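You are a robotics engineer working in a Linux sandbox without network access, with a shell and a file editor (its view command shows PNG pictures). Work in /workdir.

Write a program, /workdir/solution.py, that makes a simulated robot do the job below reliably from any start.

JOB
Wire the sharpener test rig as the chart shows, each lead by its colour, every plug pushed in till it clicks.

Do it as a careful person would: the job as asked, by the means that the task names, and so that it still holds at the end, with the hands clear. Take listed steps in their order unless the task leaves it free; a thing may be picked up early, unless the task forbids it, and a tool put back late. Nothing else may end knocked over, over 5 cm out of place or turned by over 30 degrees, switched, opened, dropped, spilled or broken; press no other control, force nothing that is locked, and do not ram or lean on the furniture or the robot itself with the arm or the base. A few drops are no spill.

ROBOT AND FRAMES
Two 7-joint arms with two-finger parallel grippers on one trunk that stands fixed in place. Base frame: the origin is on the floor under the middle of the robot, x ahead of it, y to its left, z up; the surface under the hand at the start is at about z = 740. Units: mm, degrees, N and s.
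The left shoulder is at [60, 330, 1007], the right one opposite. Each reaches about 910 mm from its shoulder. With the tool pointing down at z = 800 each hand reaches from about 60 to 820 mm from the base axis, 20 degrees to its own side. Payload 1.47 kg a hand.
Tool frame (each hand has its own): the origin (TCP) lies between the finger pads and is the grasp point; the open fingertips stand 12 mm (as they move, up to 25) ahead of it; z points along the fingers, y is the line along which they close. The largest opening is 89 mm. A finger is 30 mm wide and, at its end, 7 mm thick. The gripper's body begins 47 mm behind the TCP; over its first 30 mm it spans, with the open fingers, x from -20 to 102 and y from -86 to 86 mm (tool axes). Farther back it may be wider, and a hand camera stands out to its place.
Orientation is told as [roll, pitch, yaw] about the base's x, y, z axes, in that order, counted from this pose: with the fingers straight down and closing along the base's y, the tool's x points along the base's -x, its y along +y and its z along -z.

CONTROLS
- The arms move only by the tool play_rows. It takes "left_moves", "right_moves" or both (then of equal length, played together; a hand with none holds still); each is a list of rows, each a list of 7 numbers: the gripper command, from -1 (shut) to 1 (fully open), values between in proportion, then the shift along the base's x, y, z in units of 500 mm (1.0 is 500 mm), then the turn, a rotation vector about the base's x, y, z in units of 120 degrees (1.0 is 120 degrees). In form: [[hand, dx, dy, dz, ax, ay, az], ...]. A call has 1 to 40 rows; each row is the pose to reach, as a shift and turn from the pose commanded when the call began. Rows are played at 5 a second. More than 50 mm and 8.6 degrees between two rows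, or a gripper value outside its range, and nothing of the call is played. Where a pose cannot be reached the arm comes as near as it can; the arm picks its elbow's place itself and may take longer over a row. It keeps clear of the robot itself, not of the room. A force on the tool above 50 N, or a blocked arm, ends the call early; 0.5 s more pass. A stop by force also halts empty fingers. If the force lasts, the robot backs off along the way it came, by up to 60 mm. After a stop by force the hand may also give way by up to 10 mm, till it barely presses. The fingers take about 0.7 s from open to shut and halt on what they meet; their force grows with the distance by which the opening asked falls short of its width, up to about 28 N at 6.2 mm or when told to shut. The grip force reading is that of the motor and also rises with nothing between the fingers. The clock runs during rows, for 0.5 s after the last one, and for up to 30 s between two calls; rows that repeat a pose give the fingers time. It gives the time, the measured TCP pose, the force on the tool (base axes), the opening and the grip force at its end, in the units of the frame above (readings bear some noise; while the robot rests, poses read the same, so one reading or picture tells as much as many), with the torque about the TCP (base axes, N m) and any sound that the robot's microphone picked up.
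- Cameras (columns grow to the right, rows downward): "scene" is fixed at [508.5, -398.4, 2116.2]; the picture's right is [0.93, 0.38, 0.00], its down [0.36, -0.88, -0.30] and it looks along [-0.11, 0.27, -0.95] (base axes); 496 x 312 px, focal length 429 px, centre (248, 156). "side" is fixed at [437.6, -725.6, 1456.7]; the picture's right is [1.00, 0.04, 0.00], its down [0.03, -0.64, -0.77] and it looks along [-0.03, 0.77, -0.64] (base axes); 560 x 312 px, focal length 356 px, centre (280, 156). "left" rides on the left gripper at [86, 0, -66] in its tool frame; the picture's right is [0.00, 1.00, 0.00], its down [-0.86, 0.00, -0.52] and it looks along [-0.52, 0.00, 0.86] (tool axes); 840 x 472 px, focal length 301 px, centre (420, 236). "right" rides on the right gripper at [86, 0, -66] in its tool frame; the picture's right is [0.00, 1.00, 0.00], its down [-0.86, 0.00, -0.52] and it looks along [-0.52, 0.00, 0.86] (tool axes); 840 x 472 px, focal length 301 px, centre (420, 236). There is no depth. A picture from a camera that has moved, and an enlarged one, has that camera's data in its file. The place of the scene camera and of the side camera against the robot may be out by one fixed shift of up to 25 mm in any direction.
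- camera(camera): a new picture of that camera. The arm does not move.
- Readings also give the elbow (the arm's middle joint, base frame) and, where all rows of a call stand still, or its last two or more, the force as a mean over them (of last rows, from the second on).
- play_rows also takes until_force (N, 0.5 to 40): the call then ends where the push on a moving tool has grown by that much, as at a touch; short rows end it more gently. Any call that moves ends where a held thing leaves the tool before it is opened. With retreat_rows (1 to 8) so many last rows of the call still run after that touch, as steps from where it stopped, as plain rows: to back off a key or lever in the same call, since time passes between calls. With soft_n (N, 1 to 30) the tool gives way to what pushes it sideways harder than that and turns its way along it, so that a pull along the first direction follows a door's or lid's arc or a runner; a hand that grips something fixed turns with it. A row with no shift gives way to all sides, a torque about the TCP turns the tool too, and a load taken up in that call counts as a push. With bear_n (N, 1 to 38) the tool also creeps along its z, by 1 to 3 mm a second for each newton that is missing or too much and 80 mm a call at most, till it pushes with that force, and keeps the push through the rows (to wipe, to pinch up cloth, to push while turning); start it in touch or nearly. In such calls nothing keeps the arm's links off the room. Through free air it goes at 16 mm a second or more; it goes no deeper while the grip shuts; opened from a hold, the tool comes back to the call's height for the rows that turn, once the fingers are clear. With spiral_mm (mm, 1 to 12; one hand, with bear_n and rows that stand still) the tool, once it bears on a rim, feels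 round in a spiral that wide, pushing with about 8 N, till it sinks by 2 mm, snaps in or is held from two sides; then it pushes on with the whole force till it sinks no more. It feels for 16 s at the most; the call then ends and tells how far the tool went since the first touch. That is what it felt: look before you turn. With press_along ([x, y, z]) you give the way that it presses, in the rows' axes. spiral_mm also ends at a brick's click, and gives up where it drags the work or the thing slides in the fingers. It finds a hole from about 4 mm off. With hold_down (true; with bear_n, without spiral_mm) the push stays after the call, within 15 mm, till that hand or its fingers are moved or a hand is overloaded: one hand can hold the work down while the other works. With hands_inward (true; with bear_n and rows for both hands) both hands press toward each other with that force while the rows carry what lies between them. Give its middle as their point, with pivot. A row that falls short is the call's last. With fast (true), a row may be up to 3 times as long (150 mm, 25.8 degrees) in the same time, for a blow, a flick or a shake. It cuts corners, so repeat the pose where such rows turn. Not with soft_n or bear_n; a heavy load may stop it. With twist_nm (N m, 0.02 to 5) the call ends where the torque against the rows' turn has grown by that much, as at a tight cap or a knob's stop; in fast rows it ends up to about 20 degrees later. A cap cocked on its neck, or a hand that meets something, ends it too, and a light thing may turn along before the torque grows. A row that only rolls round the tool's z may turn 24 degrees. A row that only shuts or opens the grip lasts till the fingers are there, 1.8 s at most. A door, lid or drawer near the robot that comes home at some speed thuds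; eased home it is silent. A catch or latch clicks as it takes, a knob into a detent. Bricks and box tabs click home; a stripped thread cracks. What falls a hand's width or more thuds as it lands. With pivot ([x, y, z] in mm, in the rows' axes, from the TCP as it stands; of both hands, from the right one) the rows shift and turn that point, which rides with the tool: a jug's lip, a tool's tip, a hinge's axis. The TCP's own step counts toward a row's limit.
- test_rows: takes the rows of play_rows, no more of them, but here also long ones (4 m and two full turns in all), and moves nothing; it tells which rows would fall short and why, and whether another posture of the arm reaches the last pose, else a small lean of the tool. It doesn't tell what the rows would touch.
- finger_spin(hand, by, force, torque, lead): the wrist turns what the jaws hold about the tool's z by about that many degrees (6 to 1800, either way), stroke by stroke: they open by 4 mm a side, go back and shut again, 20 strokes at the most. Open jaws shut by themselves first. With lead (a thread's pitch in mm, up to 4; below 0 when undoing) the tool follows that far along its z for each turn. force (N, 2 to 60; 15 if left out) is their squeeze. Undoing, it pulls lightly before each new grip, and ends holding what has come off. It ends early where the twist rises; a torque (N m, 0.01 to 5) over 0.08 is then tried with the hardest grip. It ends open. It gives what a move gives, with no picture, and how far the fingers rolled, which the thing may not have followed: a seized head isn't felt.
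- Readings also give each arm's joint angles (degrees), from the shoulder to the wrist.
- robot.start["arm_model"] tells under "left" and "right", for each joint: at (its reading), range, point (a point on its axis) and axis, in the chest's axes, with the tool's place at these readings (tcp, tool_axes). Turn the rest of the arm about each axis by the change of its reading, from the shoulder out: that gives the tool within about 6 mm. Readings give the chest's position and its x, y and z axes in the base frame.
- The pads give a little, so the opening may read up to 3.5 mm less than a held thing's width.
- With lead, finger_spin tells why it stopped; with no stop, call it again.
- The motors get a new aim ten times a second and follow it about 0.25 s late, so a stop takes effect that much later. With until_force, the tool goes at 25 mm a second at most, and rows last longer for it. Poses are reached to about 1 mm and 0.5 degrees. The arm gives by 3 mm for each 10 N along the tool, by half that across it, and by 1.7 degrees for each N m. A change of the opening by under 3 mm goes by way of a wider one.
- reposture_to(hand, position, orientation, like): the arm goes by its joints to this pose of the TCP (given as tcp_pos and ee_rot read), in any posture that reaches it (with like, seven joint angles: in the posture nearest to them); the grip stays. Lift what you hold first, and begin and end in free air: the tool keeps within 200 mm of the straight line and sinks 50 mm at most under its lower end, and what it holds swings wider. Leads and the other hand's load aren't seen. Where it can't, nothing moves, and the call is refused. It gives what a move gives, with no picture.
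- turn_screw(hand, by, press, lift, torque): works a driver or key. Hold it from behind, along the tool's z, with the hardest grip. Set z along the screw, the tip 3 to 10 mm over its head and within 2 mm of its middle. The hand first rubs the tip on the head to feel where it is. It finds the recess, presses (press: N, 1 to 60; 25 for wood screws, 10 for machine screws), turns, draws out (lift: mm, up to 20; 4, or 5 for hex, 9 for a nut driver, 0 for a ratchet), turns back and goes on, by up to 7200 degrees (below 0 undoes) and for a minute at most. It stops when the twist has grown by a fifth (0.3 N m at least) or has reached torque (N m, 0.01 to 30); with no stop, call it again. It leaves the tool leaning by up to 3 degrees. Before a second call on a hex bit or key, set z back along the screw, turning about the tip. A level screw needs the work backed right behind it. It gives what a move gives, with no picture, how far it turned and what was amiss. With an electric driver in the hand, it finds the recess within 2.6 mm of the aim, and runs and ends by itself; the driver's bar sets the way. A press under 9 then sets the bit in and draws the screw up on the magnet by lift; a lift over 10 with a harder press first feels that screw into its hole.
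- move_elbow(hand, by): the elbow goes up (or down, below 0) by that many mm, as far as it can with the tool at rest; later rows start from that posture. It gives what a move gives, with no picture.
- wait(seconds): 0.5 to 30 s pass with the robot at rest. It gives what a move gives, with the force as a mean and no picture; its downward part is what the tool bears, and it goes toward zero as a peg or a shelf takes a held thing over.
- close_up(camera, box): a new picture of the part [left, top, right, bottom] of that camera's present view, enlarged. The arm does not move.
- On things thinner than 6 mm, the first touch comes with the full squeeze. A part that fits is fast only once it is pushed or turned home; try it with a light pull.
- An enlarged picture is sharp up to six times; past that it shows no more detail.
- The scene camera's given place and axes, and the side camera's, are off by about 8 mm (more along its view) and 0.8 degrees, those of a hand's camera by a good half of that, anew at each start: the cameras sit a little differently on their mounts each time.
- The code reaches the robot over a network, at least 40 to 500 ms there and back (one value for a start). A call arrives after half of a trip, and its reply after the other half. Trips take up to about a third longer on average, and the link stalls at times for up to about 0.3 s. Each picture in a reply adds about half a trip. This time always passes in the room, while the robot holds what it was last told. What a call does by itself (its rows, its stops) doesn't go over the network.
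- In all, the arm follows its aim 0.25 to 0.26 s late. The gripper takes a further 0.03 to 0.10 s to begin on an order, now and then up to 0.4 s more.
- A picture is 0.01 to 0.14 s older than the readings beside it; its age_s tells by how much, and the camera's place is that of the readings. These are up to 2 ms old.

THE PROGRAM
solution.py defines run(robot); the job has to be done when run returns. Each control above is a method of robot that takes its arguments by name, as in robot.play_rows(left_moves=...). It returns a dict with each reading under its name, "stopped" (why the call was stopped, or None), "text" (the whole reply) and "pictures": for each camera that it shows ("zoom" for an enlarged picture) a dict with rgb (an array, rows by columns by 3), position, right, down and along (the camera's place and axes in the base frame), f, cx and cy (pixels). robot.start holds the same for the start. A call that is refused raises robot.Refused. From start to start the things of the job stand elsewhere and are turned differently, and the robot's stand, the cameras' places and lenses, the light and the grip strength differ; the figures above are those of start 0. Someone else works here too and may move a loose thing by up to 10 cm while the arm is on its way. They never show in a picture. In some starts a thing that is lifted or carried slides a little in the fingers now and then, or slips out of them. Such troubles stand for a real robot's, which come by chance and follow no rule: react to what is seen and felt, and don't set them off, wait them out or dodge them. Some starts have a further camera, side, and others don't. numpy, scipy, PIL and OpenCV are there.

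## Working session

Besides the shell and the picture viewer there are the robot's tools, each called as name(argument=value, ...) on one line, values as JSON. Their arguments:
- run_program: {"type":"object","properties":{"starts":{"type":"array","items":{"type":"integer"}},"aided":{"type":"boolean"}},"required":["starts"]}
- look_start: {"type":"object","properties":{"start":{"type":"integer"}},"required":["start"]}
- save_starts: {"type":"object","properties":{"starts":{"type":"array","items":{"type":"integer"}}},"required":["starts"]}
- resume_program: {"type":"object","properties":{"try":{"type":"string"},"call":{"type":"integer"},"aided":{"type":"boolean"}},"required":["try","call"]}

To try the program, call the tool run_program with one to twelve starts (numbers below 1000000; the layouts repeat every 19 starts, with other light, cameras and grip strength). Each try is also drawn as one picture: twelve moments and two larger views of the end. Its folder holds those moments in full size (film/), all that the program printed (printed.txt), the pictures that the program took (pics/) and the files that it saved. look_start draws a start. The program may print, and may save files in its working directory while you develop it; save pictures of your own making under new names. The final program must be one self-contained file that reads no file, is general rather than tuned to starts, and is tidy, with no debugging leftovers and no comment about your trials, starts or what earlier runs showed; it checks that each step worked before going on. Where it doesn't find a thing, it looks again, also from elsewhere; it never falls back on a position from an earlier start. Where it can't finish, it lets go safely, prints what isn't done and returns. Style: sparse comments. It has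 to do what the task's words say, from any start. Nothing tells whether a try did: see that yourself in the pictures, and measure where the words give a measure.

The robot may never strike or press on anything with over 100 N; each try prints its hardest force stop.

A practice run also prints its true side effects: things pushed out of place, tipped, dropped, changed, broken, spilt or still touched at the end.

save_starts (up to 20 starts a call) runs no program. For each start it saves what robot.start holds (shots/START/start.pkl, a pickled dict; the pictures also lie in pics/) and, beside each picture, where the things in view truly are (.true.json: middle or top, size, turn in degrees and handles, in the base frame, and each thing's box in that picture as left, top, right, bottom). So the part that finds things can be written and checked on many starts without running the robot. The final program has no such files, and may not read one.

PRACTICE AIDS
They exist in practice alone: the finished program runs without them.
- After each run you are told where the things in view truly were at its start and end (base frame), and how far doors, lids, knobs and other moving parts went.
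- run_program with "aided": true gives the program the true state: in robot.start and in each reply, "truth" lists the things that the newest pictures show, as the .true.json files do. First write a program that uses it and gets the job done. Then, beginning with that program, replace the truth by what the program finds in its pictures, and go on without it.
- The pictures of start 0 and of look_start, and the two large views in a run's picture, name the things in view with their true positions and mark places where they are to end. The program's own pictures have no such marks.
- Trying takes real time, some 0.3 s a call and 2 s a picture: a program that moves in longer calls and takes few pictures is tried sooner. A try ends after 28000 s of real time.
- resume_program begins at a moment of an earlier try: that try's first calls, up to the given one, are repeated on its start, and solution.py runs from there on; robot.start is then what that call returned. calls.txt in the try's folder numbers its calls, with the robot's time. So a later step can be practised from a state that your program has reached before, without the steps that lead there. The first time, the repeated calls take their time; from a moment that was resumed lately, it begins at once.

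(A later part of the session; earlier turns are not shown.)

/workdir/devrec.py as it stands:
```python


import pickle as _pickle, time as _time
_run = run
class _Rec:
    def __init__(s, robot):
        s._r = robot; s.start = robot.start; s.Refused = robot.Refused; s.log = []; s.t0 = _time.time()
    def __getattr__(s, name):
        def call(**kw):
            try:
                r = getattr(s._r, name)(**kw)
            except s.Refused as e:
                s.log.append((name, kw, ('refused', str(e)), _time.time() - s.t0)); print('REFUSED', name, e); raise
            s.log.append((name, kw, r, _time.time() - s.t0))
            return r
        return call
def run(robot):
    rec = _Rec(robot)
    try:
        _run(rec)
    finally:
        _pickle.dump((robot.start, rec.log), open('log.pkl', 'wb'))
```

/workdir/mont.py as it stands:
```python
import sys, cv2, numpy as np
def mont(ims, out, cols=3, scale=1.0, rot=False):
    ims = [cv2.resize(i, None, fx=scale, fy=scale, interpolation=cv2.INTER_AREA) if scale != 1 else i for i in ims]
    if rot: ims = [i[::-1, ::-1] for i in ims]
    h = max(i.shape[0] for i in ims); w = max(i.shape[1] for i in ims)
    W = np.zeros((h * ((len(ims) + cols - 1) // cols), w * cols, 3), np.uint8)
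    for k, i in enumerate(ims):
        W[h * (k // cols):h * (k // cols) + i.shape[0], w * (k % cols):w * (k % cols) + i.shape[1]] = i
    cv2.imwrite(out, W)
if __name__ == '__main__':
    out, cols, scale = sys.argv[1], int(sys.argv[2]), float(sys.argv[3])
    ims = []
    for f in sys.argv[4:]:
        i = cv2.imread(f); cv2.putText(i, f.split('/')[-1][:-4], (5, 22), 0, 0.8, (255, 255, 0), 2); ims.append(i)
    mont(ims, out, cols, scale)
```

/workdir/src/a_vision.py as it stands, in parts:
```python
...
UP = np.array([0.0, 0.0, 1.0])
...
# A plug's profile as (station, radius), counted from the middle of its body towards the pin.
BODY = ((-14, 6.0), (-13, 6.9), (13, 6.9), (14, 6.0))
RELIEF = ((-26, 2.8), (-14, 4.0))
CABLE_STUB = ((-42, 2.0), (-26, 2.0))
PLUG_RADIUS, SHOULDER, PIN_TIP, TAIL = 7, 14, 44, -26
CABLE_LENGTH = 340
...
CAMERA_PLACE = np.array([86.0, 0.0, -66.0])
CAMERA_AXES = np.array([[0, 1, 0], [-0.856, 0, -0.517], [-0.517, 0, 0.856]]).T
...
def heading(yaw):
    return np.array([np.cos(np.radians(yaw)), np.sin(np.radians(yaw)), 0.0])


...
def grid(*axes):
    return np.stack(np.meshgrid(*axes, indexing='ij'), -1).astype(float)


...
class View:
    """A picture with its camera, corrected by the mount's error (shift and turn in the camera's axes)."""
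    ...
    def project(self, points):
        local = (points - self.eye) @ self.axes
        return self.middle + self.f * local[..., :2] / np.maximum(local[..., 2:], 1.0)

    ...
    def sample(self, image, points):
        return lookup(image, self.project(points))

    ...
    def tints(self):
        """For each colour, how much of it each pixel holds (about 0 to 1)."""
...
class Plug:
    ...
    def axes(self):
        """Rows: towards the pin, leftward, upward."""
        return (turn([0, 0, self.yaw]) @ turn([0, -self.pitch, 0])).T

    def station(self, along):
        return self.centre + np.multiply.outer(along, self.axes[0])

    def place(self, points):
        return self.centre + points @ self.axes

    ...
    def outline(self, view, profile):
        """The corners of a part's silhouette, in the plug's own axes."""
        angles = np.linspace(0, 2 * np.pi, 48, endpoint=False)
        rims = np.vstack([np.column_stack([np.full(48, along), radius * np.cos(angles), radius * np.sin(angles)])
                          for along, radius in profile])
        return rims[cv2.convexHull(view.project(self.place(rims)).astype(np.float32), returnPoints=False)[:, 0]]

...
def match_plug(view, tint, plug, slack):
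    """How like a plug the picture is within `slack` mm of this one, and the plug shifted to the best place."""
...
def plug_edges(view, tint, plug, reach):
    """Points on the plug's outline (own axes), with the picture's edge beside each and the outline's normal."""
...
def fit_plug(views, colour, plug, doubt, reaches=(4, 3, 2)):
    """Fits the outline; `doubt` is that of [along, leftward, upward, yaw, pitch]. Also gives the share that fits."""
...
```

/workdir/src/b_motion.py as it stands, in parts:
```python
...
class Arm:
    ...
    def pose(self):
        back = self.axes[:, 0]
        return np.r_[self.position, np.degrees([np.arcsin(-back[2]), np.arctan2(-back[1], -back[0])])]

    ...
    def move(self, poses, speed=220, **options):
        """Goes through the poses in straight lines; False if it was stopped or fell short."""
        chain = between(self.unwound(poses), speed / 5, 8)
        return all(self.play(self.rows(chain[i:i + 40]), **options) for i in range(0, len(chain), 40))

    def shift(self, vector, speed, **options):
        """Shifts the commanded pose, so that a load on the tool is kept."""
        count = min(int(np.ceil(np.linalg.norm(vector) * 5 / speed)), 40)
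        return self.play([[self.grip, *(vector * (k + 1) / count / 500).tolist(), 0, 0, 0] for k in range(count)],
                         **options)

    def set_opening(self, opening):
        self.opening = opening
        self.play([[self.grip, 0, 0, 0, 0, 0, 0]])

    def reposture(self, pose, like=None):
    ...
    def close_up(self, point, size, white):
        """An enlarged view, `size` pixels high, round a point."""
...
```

```bash
cd /workdir && python3 mont.py v/a.png 2 1 runs/009_start0/pics/*zoom.png; python3 - <<'EOF'
import pickle
s, log = pickle.load(open('runs/009_start0/log.pkl','rb'))
for n, kw, r, t in log:
    if r['stopped']: print(n, r['text'][:700], '\n')
EOF
```

```text
play_rows time_s: 7.0
left_tcp_pos: [299.7, 560.1, 1119.9]
left_ee_rot: [-0.1, 0.0, 89.8]
left_wrist_force: [0.5, 0.9, -0.7]
left_moment: [0.01, 0.03, 0.0]
left_grip_width: 88.6
left_gripper_force: 0.1
left_joint angles: [0.4, -33.4, -30.2, 117.0, -16.1, 92.5, -116.4]
left_elbow: [-61.5, 358.2, 1277.1]
right_tcp_pos: [459.7, -7.1, 867.2]
right_ee_rot: [0.0, 24.0, -75.5]
right_wrist_force: [0.8, -0.1, -0.2]
right_moment: [0.02, -0.01, 0.0]
right_grip_width: 88.8
right_gripper_force: 0.0
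right_joint angles: [24.7, 12.1, 7.3, 122.8, 32.5, 42.5, -96.5]
right_elbow: [159.3, -280.6, 1282.8]
right joints allow a turn about the tool's z of: [280.0, -80.0]
chest position: [0.0, -0.1, 1007.1]
chest axes: [[1.0, 

play_rows time_s: 10.8
left_tcp_pos: [299.7, 560.2, 1119.9]
left_ee_rot: [-0.1, 0.0, 89.8]
left_wrist_force: [0.6, 1.0, -0.3]
left_moment: [-0.02, 0.02, 0.0]
left_grip_width: 88.6
left_gripper_force: 0.0
left_joint angles: [0.4, -33.4, -30.2, 117.0, -16.1, 92.5, -116.4]
left_elbow: [-61.5, 358.2, 1277.1]
right_tcp_pos: [484.5, 24.9, 862.6]
right_ee_rot: [-0.1, 31.3, 0.2]
right_wrist_force: [0.1, -0.3, 4.4]
right_moment: [-0.09, -0.18, 0.03]
right_grip_width: 88.8
right_gripper_force: 0.0
right_joint angles: [23.1, 46.0, 15.3, 69.1, 6.8, 91.7, -145.2]
right_elbow: [281.1, -219.6, 1173.7]
right joints allow a turn about the tool's z of: [340.0, -50.0]
chest position: [0.1, -0.1, 1007.1]
chest axes: [[1. 

play_rows time_s: 14.3
left_tcp_pos: [299.7, 559.9, 1119.9]
left_ee_rot: [-0.1, 0.0, 89.8]
left_wrist_force: [-1.4, 1.0, -1.2]
left_moment: [-0.01, 0.02, -0.05]
left_grip_width: 88.6
left_gripper_force: 0.0
left_joint angles: [0.4, -33.4, -30.2, 117.0, -16.1, 92.5, -116.4]
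left_elbow: [-61.5, 358.2, 1277.1]
right_tcp_pos: [463.5, 22.6, 854.0]
right_ee_rot: [0.9, -8.6, -66.3]
right_wrist_force: [-0.9, -0.3, 0.8]
right_moment: [0.04, -0.14, 0.0]
right_grip_width: 88.8
right_gripper_force: 0.1
right_joint angles: [43.4, 21.4, 0.8, 108.1, -10.9, 53.2, -62.8]
right_elbow: [174.2, -220.9, 1257.5]
right joints allow a turn about the tool's z of: [280.0, -120.0]
chest position: [-0.1, -0.2, 1007.1]
chest axes 

play_rows time_s: 28.1
left_tcp_pos: [299.9, 560.1, 1119.7]
left_ee_rot: [-0.1, 0.0, 89.8]
left_wrist_force: [0.0, -0.3, 0.3]
left_moment: [0.05, 0.01, -0.01]
left_grip_width: 88.6
left_gripper_force: 0.1
left_joint angles: [0.4, -33.4, -30.2, 116.9, -16.1, 92.5, -116.4]
left_elbow: [-61.5, 358.2, 1277.1]
right_tcp_pos: [493.9, 29.9, 805.8]
right_ee_rot: [-0.2, -10.6, 0.0]
right_wrist_force: [3.9, 0.4, 0.7]
right_moment: [0.0, -0.07, 0.02]
right_grip_width: 14.2
right_gripper_force: 27.4
right_joint angles: [34.4, 25.7, 7.3, 113.5, -18.3, 34.3, -124.7]
right_elbow: [200.5, -229.4, 1247.0]
right joints allow a turn about the tool's z of: [350.0, -70.0]
chest position: [0.1, -0.1, 1007.1]
chest axes: [[ 
```

View /workdir/v/a.png

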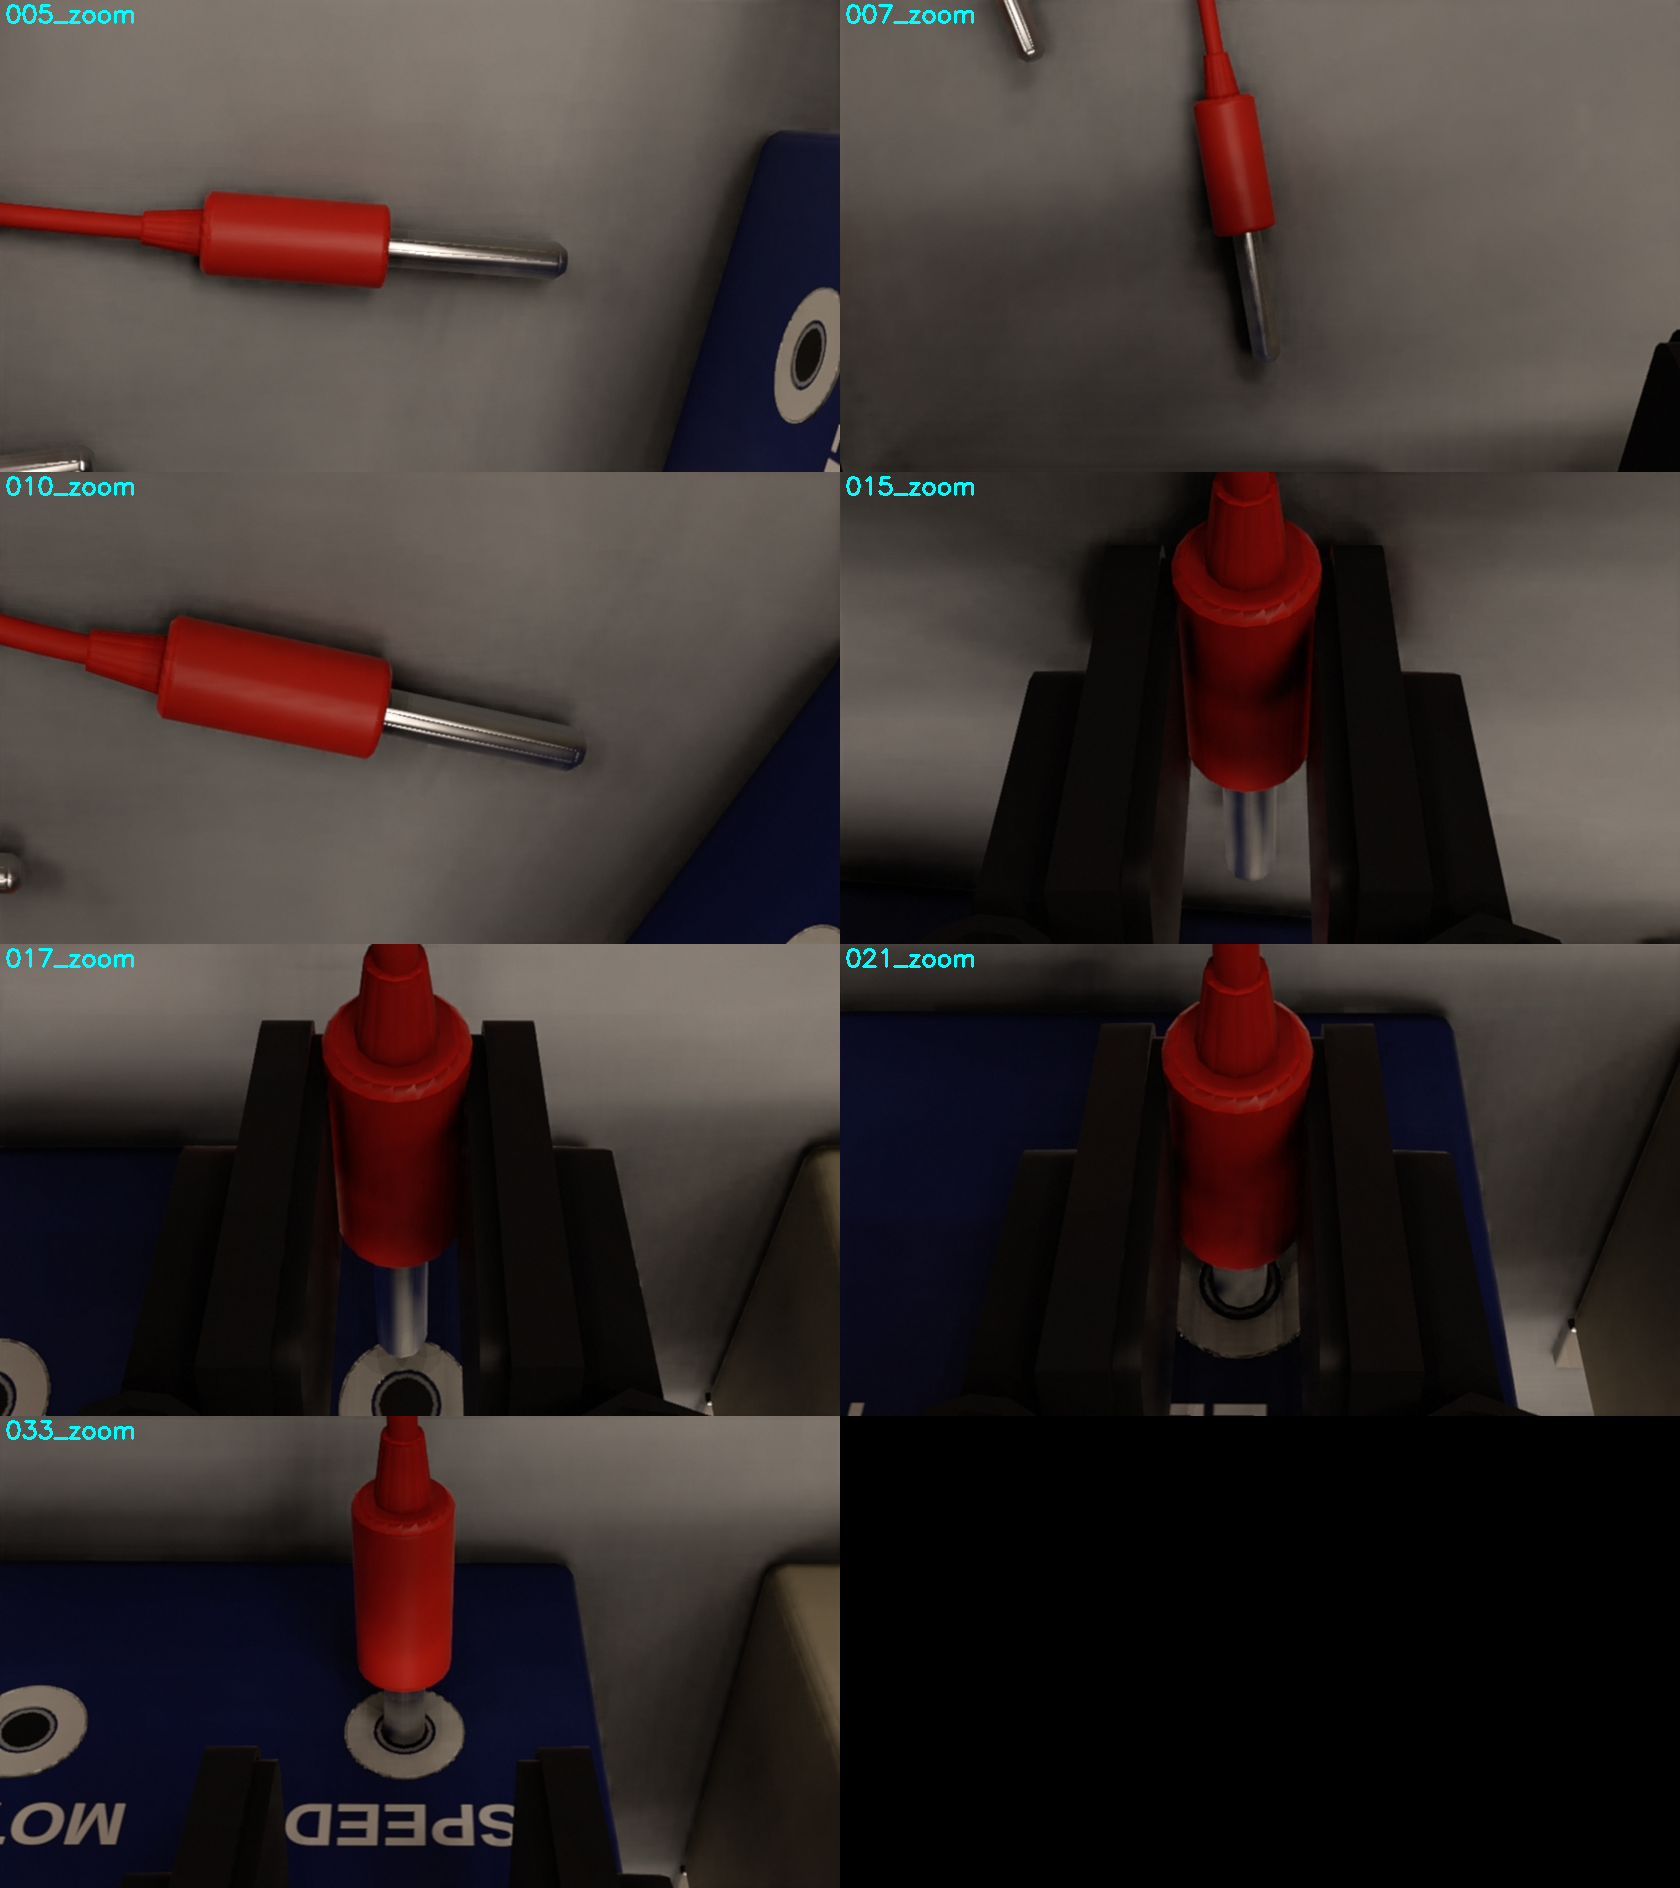

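View /workdir/runs/009_start0/film.png

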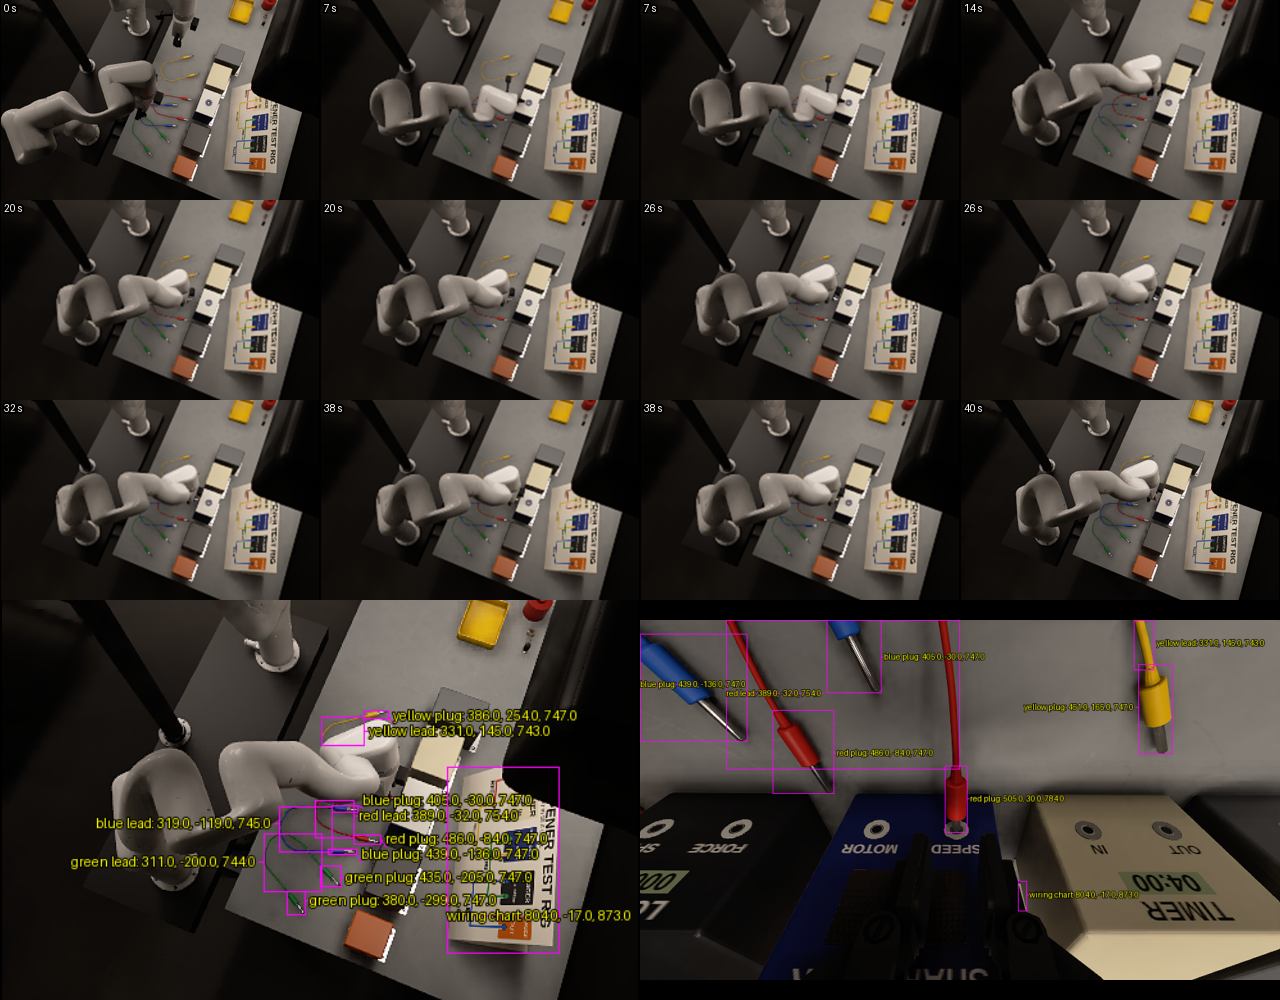

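```bash
cd /workdir && cat > t14.py <<'EOF'
import sys, pickle, json, time
exec(open('src/a_vision.py').read() + open('src/b_motion.py').read())
from mont import mont
np.set_printoptions(precision=2, suppress=True, linewidth=170)
sockets, mounts = pickle.load(open('cal0.pkl', 'rb'))
s, log = pickle.load(open('runs/009_start0/log.pkl','rb'))
Z = [View(r['pictures']['zoom'], mounts['right'], np.array([125., 115, 110])) for n, kw, r, t in log if n == 'close_up']
plug = Plug(np.array([464, 25, 747.]) - 9 * heading(10), 10)
plug, share = fit_plug(Z[:3], 'red', plug, np.array([5, 5, 3, 5, 5.]), (3, 2, 1.5)); print(plug, share)
ims = []
for v in (Z[0], Z[2]):
    d = v.eye - plug.centre; d -= (d @ plug.axes[0]) * plug.axes[0]; d /= np.linalg.norm(d)
    side = np.cross(d, plug.axes[0])
    g = grid(np.arange(-10, 10, 0.05), np.arange(-34, 48, 0.05))
    pts = plug.centre + g[..., :1] * side + g[..., 1:] * plug.axes[0]
    im = v.sample(v.rgb, pts)[..., ::-1].copy(); im = np.clip(im * 1.5, 0, 255).astype(np.uint8)
    t = v.sample(v.tints['red'], pts); w = np.clip(t / 0.9, 0, 1).sum(0) * 0.05 / 2
    print([(round(a, 1), round(float(w[int((a + 34) / 0.05)]), 2)) for a in [-32, -28, -26, -25, -24.5, -24, -23.5, -23, -20, -17, -15, -14.5, -14, -13.5, -13, -12.5, -12, -8, 0, 8, 12, 12.5, 13, 13.5, 14, 14.5, 15]])
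    for a in range(-34, 48, 2): cv2.line(im, (int((a + 34) * 20), 0), (int((a + 34) * 20), 20 if a % 10 else 40), (255, 255, 0), 1)
    for prof in (BODY, RELIEF):
        for sg in (-1, 1): cv2.polylines(im, [np.array([[(a + 34) * 20, (10 + sg * r) * 20] for a, r in prof], np.int32)], False, (0, 255, 0), 1)
    ims.append(im)
mont(ims, 'v/a.png', 1)
EOF
python3 t14.py
cat > exp8.py <<'EOF'


def show(arm, tag):
    r = arm.reply
    print(tag, r['time_s'], arm.pose, 'F', arm.force, 'w', arm.width, (r['stopped'] or '')[:60], r.get('heard'))


def run(robot):
    np.set_printoptions(precision=1, suppress=True, linewidth=170)
    left, arm = Arm(robot, 'left'), Arm(robot, 'right')
    left.reposture(np.array([300, 560, 1120, 0, 90.]), np.array([0, -35, -30, 117, -16, 92, -117.]))
    arm.reposture(np.array([440, 25, 1000, 10, 0.]), np.array([40, 15, 0, 110, 0, 70, -140.]))
    arm.opening = 24
    for tilt, yaw, z, gap in [(12, 0, 806, 36), (5, 0, 806, 50), (0, 0, 785, 60), (12, -45, 785, 75), (12, -90, 785, 90), (0, -135, 785, 135), (0, -180, 785, 135)]:
        p = np.array([524.6 - gap, 0, z, tilt, yaw])
        arm.move([p - [30, 0, -20, 0, 0], p], speed=150)
        arm.shift(np.array([gap - 12., 0, 0]), 15, until_force=3); show(arm, f'probe {tilt} {yaw} {z} gap {524.6 - arm.pose[0]:.1f}')
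        arm.move([arm.pose - [50, 0, -20, 0, 0]], speed=150)
    arm.move([np.array([380, 0, 850, 0, -90.]), np.array([400, 20, 850, 12, 10.])])
    c = np.array([464, 25, 747.0]) - 9 * heading(10)
    p = np.r_[c - heading(10) * (19.9 - 7) + [0, 0, 21.8], 12, 10]
    arm.move([p + [0, 0, 20, 0, 0]])
    arm.move([p], speed=25, until_force=5); show(arm, 'down')
    arm.set_opening(0); show(arm, 'shut')
    arm.close_up(c + [5, 0, 0], 130, None)
    q = np.array([524.6 - 56.9 - 12, 30, 785 + 21.8, 12, 0])
    arm.move([p + [-10, 0, 15, 0, 0], q - [10, 0, 0, 0, 0], q], speed=100); show(arm, 'pre')
    arm.close_up(q[:3] + [18, 0, -21], 130, None)
    arm.shift(np.array([20., 0, 0]), 12, until_force=6); show(arm, 'enter')
    arm.shift(np.array([524.6 - 26.9 + 7 - arm.pose[0], 0, 0]), 20, until_force=22); show(arm, 'push')
    arm.close_up(arm.pose[:3] + [18, 0, -21], 130, None)
    for k in range(7):
        arm.shift(np.array([-1.5, 0, 0]), 8); show(arm, 'pull')
        if arm.force[0] > 12: break
    arm.shift(np.array([524.6 - 26.9 + 7 - arm.pose[0], 0, 0]), 12, until_force=22); show(arm, 'push')
    arm.set_opening(24); show(arm, 'open')
    arm.move([arm.pose + [-10, 0, 50, 0, 0]], speed=100); show(arm, 'up')
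    arm.close_up(np.array([510, 30, 785.]), 130, None)
EOF
cat src/a_vision.py src/b_motion.py exp8.py devrec.py > solution.py
```

```text
Plug(centre=array([455.72,  23.66, 747.1 ]), yaw=np.float64(10.218353050415544), pitch=np.float64(0.13157745106101557)) 0.9
[(-32, 2.03), (-28, 2.01), (-26, 2.81), (-25, 2.96), (-24.5, 3.02), (-24, 3.08), (-23.5, 3.13), (-23, 3.2), (-20, 3.57), (-17, 4.02), (-15, 6.94), (-14.5, 6.86), (-14, 6.86), (-13.5, 6.87), (-13, 6.85), (-12.5, 6.86), (-12, 6.86), (-8, 6.87), (0, 6.84), (8, 6.81), (12, 6.76), (12.5, 6.74), (13, 6.77), (13.5, 6.74), (14, 5.95), (14.5, 1.84), (15, 0.07)]
[(-32, 2.05), (-28, 2.03), (-26, 2.81), (-25, 2.96), (-24.5, 3.03), (-24, 3.1), (-23.5, 3.14), (-23, 3.2), (-20, 3.57), (-17, 3.95), (-15, 6.96), (-14.5, 6.98), (-14, 6.92), (-13.5, 6.92), (-13, 6.93), (-12.5, 6.92), (-12, 6.93), (-8, 7.07), (0, 7.07), (8, 7.03), (12, 7.03), (12.5, 7.0), (13, 6.9), (13.5, 6.77), (14, 6.52), (14.5, 5.48), (15, 1.89)]
```

run_program(starts=[0])

```text
start 0: the program ran to its end; ended at 77 s after 44 calls; force stops 0; side effects: none; picture: runs/010_start0/film.png
truly, at the start (base frame, mm): red lead middle [366.0, -48.0, 743.0]; red plug middle [464.0, 25.0, 747.0], turned -80.0 degrees; red plug middle [484.0, -83.0, 747.0], turned -80.0 degrees; yellow lead middle [331.0, 145.0, 743.0]; yellow plug middle [386.0, 254.0, 747.0], turned -54.0 degrees; yellow plug middle [451.0, 165.0, 747.0], turned -54.0 degrees; green lead middle [311.0, -200.0, 744.0]; green plug middle [435.0, -206.0, 747.0], turned -115.0 degrees; green plug middle [380.0, -299.0, 747.0], turned -120.0 degrees; blue lead middle [317.0, -124.0, 746.0]; blue plug middle [399.0, -34.0, 747.0], turned -68.0 degrees; blue plug middle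 [439.0, -136.0, 747.0], turned -70.0 degrees
truly, at the end (base frame, mm): red lead middle [396.0, -29.0, 755.0]; red plug middle [520.0, 30.0, 785.0], turned -90.0 degrees; red plug middle [484.0, -84.0, 747.0], turned -80.0 degrees; yellow lead middle [331.0, 145.0, 743.0]; yellow plug middle [386.0, 254.0, 747.0], turned -54.0 degrees; yellow plug middle [451.0, 165.0, 747.0], turned -54.0 degrees; green lead middle [311.0, -200.0, 744.0]; green plug middle [435.0, -206.0, 747.0], turned -115.0 degrees; green plug middle [380.0, -299.0, 747.0], turned -120.0 degrees; blue lead middle [317.0, -123.0, 745.0]; blue plug middle [399.0, -33.0, 747.0], turned -71.0 degrees; blue plug middle [439.0, -136.0, 747.0], turned -70.0 degrees; wiring chart middle [804.0, -17.0, 873.0], turned -77.0 degrees
probe 12 0 806 gap 19.5 9.1 [505.1   0.6 807.   12.   -0.1] F [-0.5 -0.1 -0.1] w 23.6 stopped in row 8 (right hand): the force on the tool changed None
probe 5 0 806 gap 45.6 13.0 [479.    0.1 806.3   5.   -0.4] F [-0.2  0.   0. ] w 23.6 stopped in row 3 (right hand): the force on the tool changed None
probe 0 0 785 gap 54.9 17.1 [469.7  -0.1 785.5  -0.1   0.2] F [-0.5  0.2  0.6] w 23.6 stopped in row 3 (right hand): the force on the tool changed None
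probe 12 -45 785 gap 41.7 24.0 [482.9   0.1 785.4  11.9 -44.9] F [-1.3 -0.6  0.4] w 23.6 stopped in row 13 (right hand): the force on the tool change None
probe 12 -90 785 gap 62.9 30.5 [461.7   0.9 785.1  11.9 -90.3] F [-1.4 -0.2  0.6] w 23.6 stopped in row 11 (right hand): the force on the tool change None
probe 0 -135 785 gap 76.6 39.3 [ 448.     0.7  784.7    0.1 -134.8] F [-0.6  0.2  0. ] w 23.6 stopped in row 22 (right hand): the force on the tool change None
probe 0 -180 785 gap 108.0 45.8 [ 416.6    0.7  783.4   -0.  -179.9] F [ 0.6 -0.4  0.1] w 23.6 stopped in row 11 (right hand): the force on the tool change None
down 55.6 [442.4  21.  767.9  12.1   9.9] F [0.  0.4 0.3] w 23.6  None
shut 56.8 [442.3  21.  767.8  12.1   9.9] F [-0.7  0.5 -0.3] w 14.1  None
pre 58.8 [454.4  30.4 807.5  11.9   0.2] F [ 0.1  0.1 -0.6] w 14.1  None
enter 61.7 [475.   30.  806.7  11.8   0.1] F [-0.9 -0.1 -0.5] w 14.1  None
push 64.1 [498.   30.  805.9  11.5   0.2] F [-11.8  -3.7   0.5] w 14.1  snap
pull 65.5 [498.1  30.  806.   11.5   0.2] F [-9.9 -2.5 -0.6] w 14.1  None
pull 66.5 [498.1  30.  806.   11.5   0.2] F [-5.8  0.2 -1.7] w 14.1  None
pull 67.4 [498.1  29.9 806.   11.5   0.2] F [-3.   0.  -2.8] w 14.1  None
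pull 68.4 [498.1  29.9 806.   11.5   0.2] F [-1.9  0.8 -3.5] w 14.1  None
pull 69.3 [497.9  29.8 806.2  11.7   0.2] F [ 1.5  2.2 -5.4] w 14.1  None
pull 70.3 [497.9  29.8 806.3  11.9   0.1] F [ 4.2  3.4 -6.6] w 14.1  None
pull 71.3 [497.8  29.7 806.3  12.    0.1] F [ 6.3  3.3 -7.6] w 14.1  None
push 72.6 [497.9  29.9 806.4  11.6   0.2] F [-6.3 -1.6 -2.1] w 14.1  None
open 74.6 [498.2  29.7 806.6  11.6   0.1] F [ 0.2 -0.1  0.7] w 23.7  None
up 76.0 [491.5  29.7 857.4  12.1   0.1] F [-0.6  0.4  0.3] w 23.7  None
```

View /workdir/v/a.png

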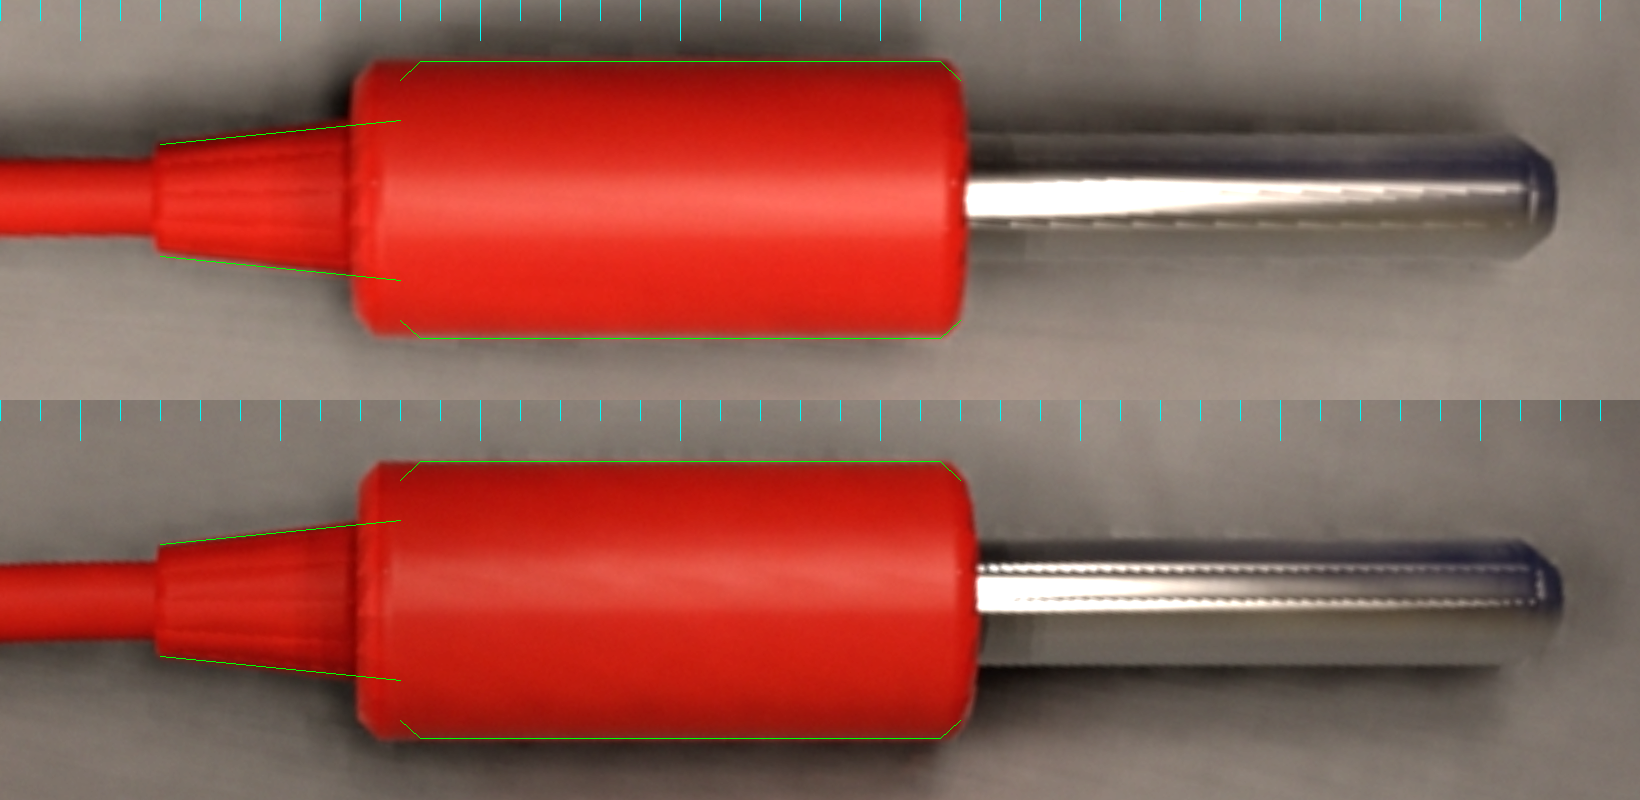

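```bash
cd /workdir && python3 - <<'EOF'
s = open('src/a_vision.py').read()
s = s.replace("""BODY = ((-14, 6.0), (-13, 6.9), (13, 6.9), (14, 6.0))
RELIEF = ((-26, 2.8), (-14, 4.0))
CABLE_STUB = ((-42, 2.0), (-26, 2.0))
PLUG_RADIUS, SHOULDER, PIN_TIP, TAIL = 7, 14, 44, -26""", """BODY = ((-15, 6.0), (-14, 6.95), (14, 6.95), (15, 6.2))
RELIEF = ((-25, 2.85), (-15, 4.2))
CABLE_STUB = ((-41, 2.0), (-25, 2.0))
PLUG_RADIUS, SHOULDER, PIN_TIP, TAIL = 7, 15, 45, -25""")
open('src/a_vision.py', 'w').write(s)
EOF
cat > t10.py <<'EOF'
import sys, pickle, json, time, glob
exec(open('src/a_vision.py').read() + open('src/b_motion.py').read())
from mont import mont
np.set_printoptions(precision=1, suppress=True, linewidth=170)
sockets, mounts = pickle.load(open('cal0.pkl', 'rb'))
ims = []
for f in ['runs/007_start0/pics/008_zoom', 'runs/007_start0/pics/011_zoom', 'runs/007_start0/pics/044_zoom', 'runs/006_start0/pics/026_zoom', 'runs/009_start0/pics/015_zoom', 'runs/009_start0/pics/017_zoom', 'runs/009_start0/pics/021_zoom'] + [g[:-4] for g in sorted(glob.glob('runs/010_start0/pics/*zoom.png'))[:3]]:
    p = json.load(open(f + '.json')); p['rgb'] = cv2.imread(f + '.png')[..., ::-1].copy()
    v = View(p, mounts['right'], np.array([160., 150, 145]))
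    axes = np.column_stack([p[k] for k in ('right', 'down', 'along')]) @ CAMERA_AXES.T
    tcp = np.array(p['position']) - axes @ CAMERA_PLACE
    tilt, yaw = np.degrees([np.arcsin(-axes[2, 0]), np.arctan2(-axes[1, 0], -axes[0, 0])])
    guess = Plug(tcp + heading(yaw) * (-1 if '009' in f else 11 if '010' in f else 8) - 21.2 * UP, yaw)
    t = time.time()
    score, plug = max((match_plug(v, v.tints['red'], Plug(guess.centre, yaw, pitch), 8) for pitch in range(-35, 36, 7)), key=lambda m: m[0])
    print(f, 'tcp', tcp, round(tilt, 1), round(score, 2), plug.centre - guess.centre, plug.pitch)
    for doubt in ([6, 1, 4, 3, 15], [3, 0.3, 0.3, 0.3, 15]):
        q, share = fit_plug([v], 'red', plug, np.array(doubt), (3, 2, 1.2))
        print('     centre', q.centre, q.centre - tcp, 'tip', q.station(45), q.station(45) - tcp, round(q.yaw - yaw, 1), round(q.pitch, 1), share)
    im = np.clip(p['rgb'][..., ::-1] * 1.4, 0, 255).astype(np.uint8).copy()
    for prof in (BODY, RELIEF, ((15, 3.2), (43, 3.2), (45, 1.5))):
        cv2.polylines(im, [np.round(v.project(q.place(q.outline(v, prof)))).astype(np.int32)], True, (0, 255, 0), 1)
    for e in plug_edges(v, v.tints['red'], q, 1.2)[1]: cv2.circle(im, tuple(np.round(e).astype(int)), 1, (255, 255, 0), -1)
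    ims.append(im[:, 260:580])
mont(ims, 'v/a.png', 5)
EOF
python3 t10.py
```

```text
runs/007_start0/pics/008_zoom tcp [446.   22.1 768.7] 10.2 0.92 [1.3 0.4 0. ] 0
     centre [454.5  23.8 747.2] [  8.5   1.7 -21.5] tip [498.7  32.1 747.8] [ 52.7  10.  -20.9] 0.5 0.8 0.59
     centre [454.1  23.7 747.4] [  8.1   1.6 -21.3] tip [498.4  31.8 747.8] [ 52.4   9.7 -20.9] 0.3 0.5 0.57
runs/007_start0/pics/011_zoom tcp [449.4  30.2 805.7] 10.2 0.93 [ 1.4 -0.1  0. ] 0
     centre [460.6  30.2 782.6] [ 11.2   0.1 -23.1] tip [505.6  30.7 784.9] [ 56.1   0.6 -20.8] 0.5 2.9 0.6
     centre [459.   30.3 783.8] [  9.5   0.1 -21.9] tip [503.9  30.7 784.6] [ 54.5   0.6 -21.1] 0.4 1.0 0.6
runs/007_start0/pics/044_zoom tcp [462.   30.1 802.6] 14.2 0.9 [ 6.5 -0.3  0. ] 35
     centre [469.6  30.1 783.9] [  7.6   0.  -18.7] tip [504.2  30.1 812.6] [42.2  0.1 10. ] 0.0 39.7 0.71
     centre [470.2  30.  783.5] [  8.2  -0.  -19.1] tip [503.9  30.1 813.3] [41.9  0.  10.8] 0.0 41.5 0.7
runs/006_start0/pics/026_zoom tcp [454.  128.8 808. ] 20.4 0.88 [3.3 0.3 0. ] -7
     centre [462.  129.3 786.7] [  8.1   0.5 -21.4] tip [507.  129.9 785.6] [ 53.    1.2 -22.4] 0.9 -1.3 0.46
     centre [461.1 129.2 787.1] [  7.1   0.4 -20.9] tip [506.1 129.5 785.5] [ 52.1   0.7 -22.5] 0.4 -2.0 0.43
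runs/009_start0/pics/015_zoom tcp [454.5  23.5 767.4] 9.9 0.86 [2.1 0.5 0. ] 7
     centre [454.9  23.7 746.8] [  0.4   0.2 -20.6] tip [499.2  31.8 748. ] [ 44.7   8.3 -19.3] 0.2 1.6 0.6
     centre [455.5  23.8 746.3] [  1.    0.3 -21. ] tip [499.8  31.9 748.2] [ 45.3   8.4 -19.2] 0.2 2.3 0.58
runs/009_start0/pics/017_zoom tcp [459.2  29.6 805.8] 10.1 0.88 [ 3.4 -0.1  0. ] 0
     centre [461.   29.6 784.5] [  1.8   0.1 -21.4] tip [506.   29.6 786.2] [ 46.8  -0.  -19.6] 0.1 2.2 0.56
     centre [460.7  29.7 784.7] [  1.5   0.1 -21.2] tip [505.7  29.5 786.1] [ 46.5  -0.  -19.7] 0.1 1.8 0.56
runs/009_start0/pics/021_zoom tcp [493.8  29.8 805.9] 10.6 0.88 [3.5 0.  0. ] 0
     centre [495.4  29.8 785. ] [  1.6   0.  -20.9] tip [540.4  29.7 785.6] [ 46.6  -0.1 -20.2] -0.2 0.8 0.51
     centre [495.6  29.9 784.8] [  1.9   0.1 -21.1] tip [540.6  29.9 785.7] [ 46.9   0.2 -20.1] 0.0 1.2 0.52
runs/010_start0/pics/036_zoom tcp [442.2  20.9 767.6] 12.1 0.92 [3.6 0.8 0. ] 0
     centre [454.4  23.3 747.1] [ 12.2   2.4 -20.6] tip [498.7  31.4 747.7] [ 56.5  10.4 -20. ] 0.4 0.7 0.58
     centre [455.   23.4 746.7] [ 12.8   2.5 -21. ] tip [499.3  31.3 747.6] [ 57.1  10.3 -20. ] 0.2 1.2 0.55
runs/010_start0/pics/039_zoom tcp [454.5  29.8 807.3] 11.9 0.92 [ 3.6 -0.2  0. ] 0
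     centre [467.9  29.8 786.1] [ 13.4   0.  -21.2] tip [512.9  30.2 787.1] [ 58.4   0.4 -20.2] 0.3 1.2 0.5
     centre [468.1  29.8 786. ] [ 13.6   0.  -21.3] tip [513.1  30.1 787.1] [ 58.6   0.3 -20.2] 0.2 1.4 0.48
runs/010_start0/pics/043_zoom tcp [497.9  29.9 805.9] 11.6 0.91 [ 2.9 -0.   0. ] 0
     centre [516.5  29.9 781.2] [ 18.6   0.  -24.6] tip [561.3  30.4 785. ] [ 63.4   0.5 -20.8] 0.3 4.9 0.56
     centre [513.3  30.  783.3] [ 15.4   0.1 -22.6] tip [558.2  30.4 784.7] [ 60.4   0.5 -21.2] 0.2 1.8 0.52
```

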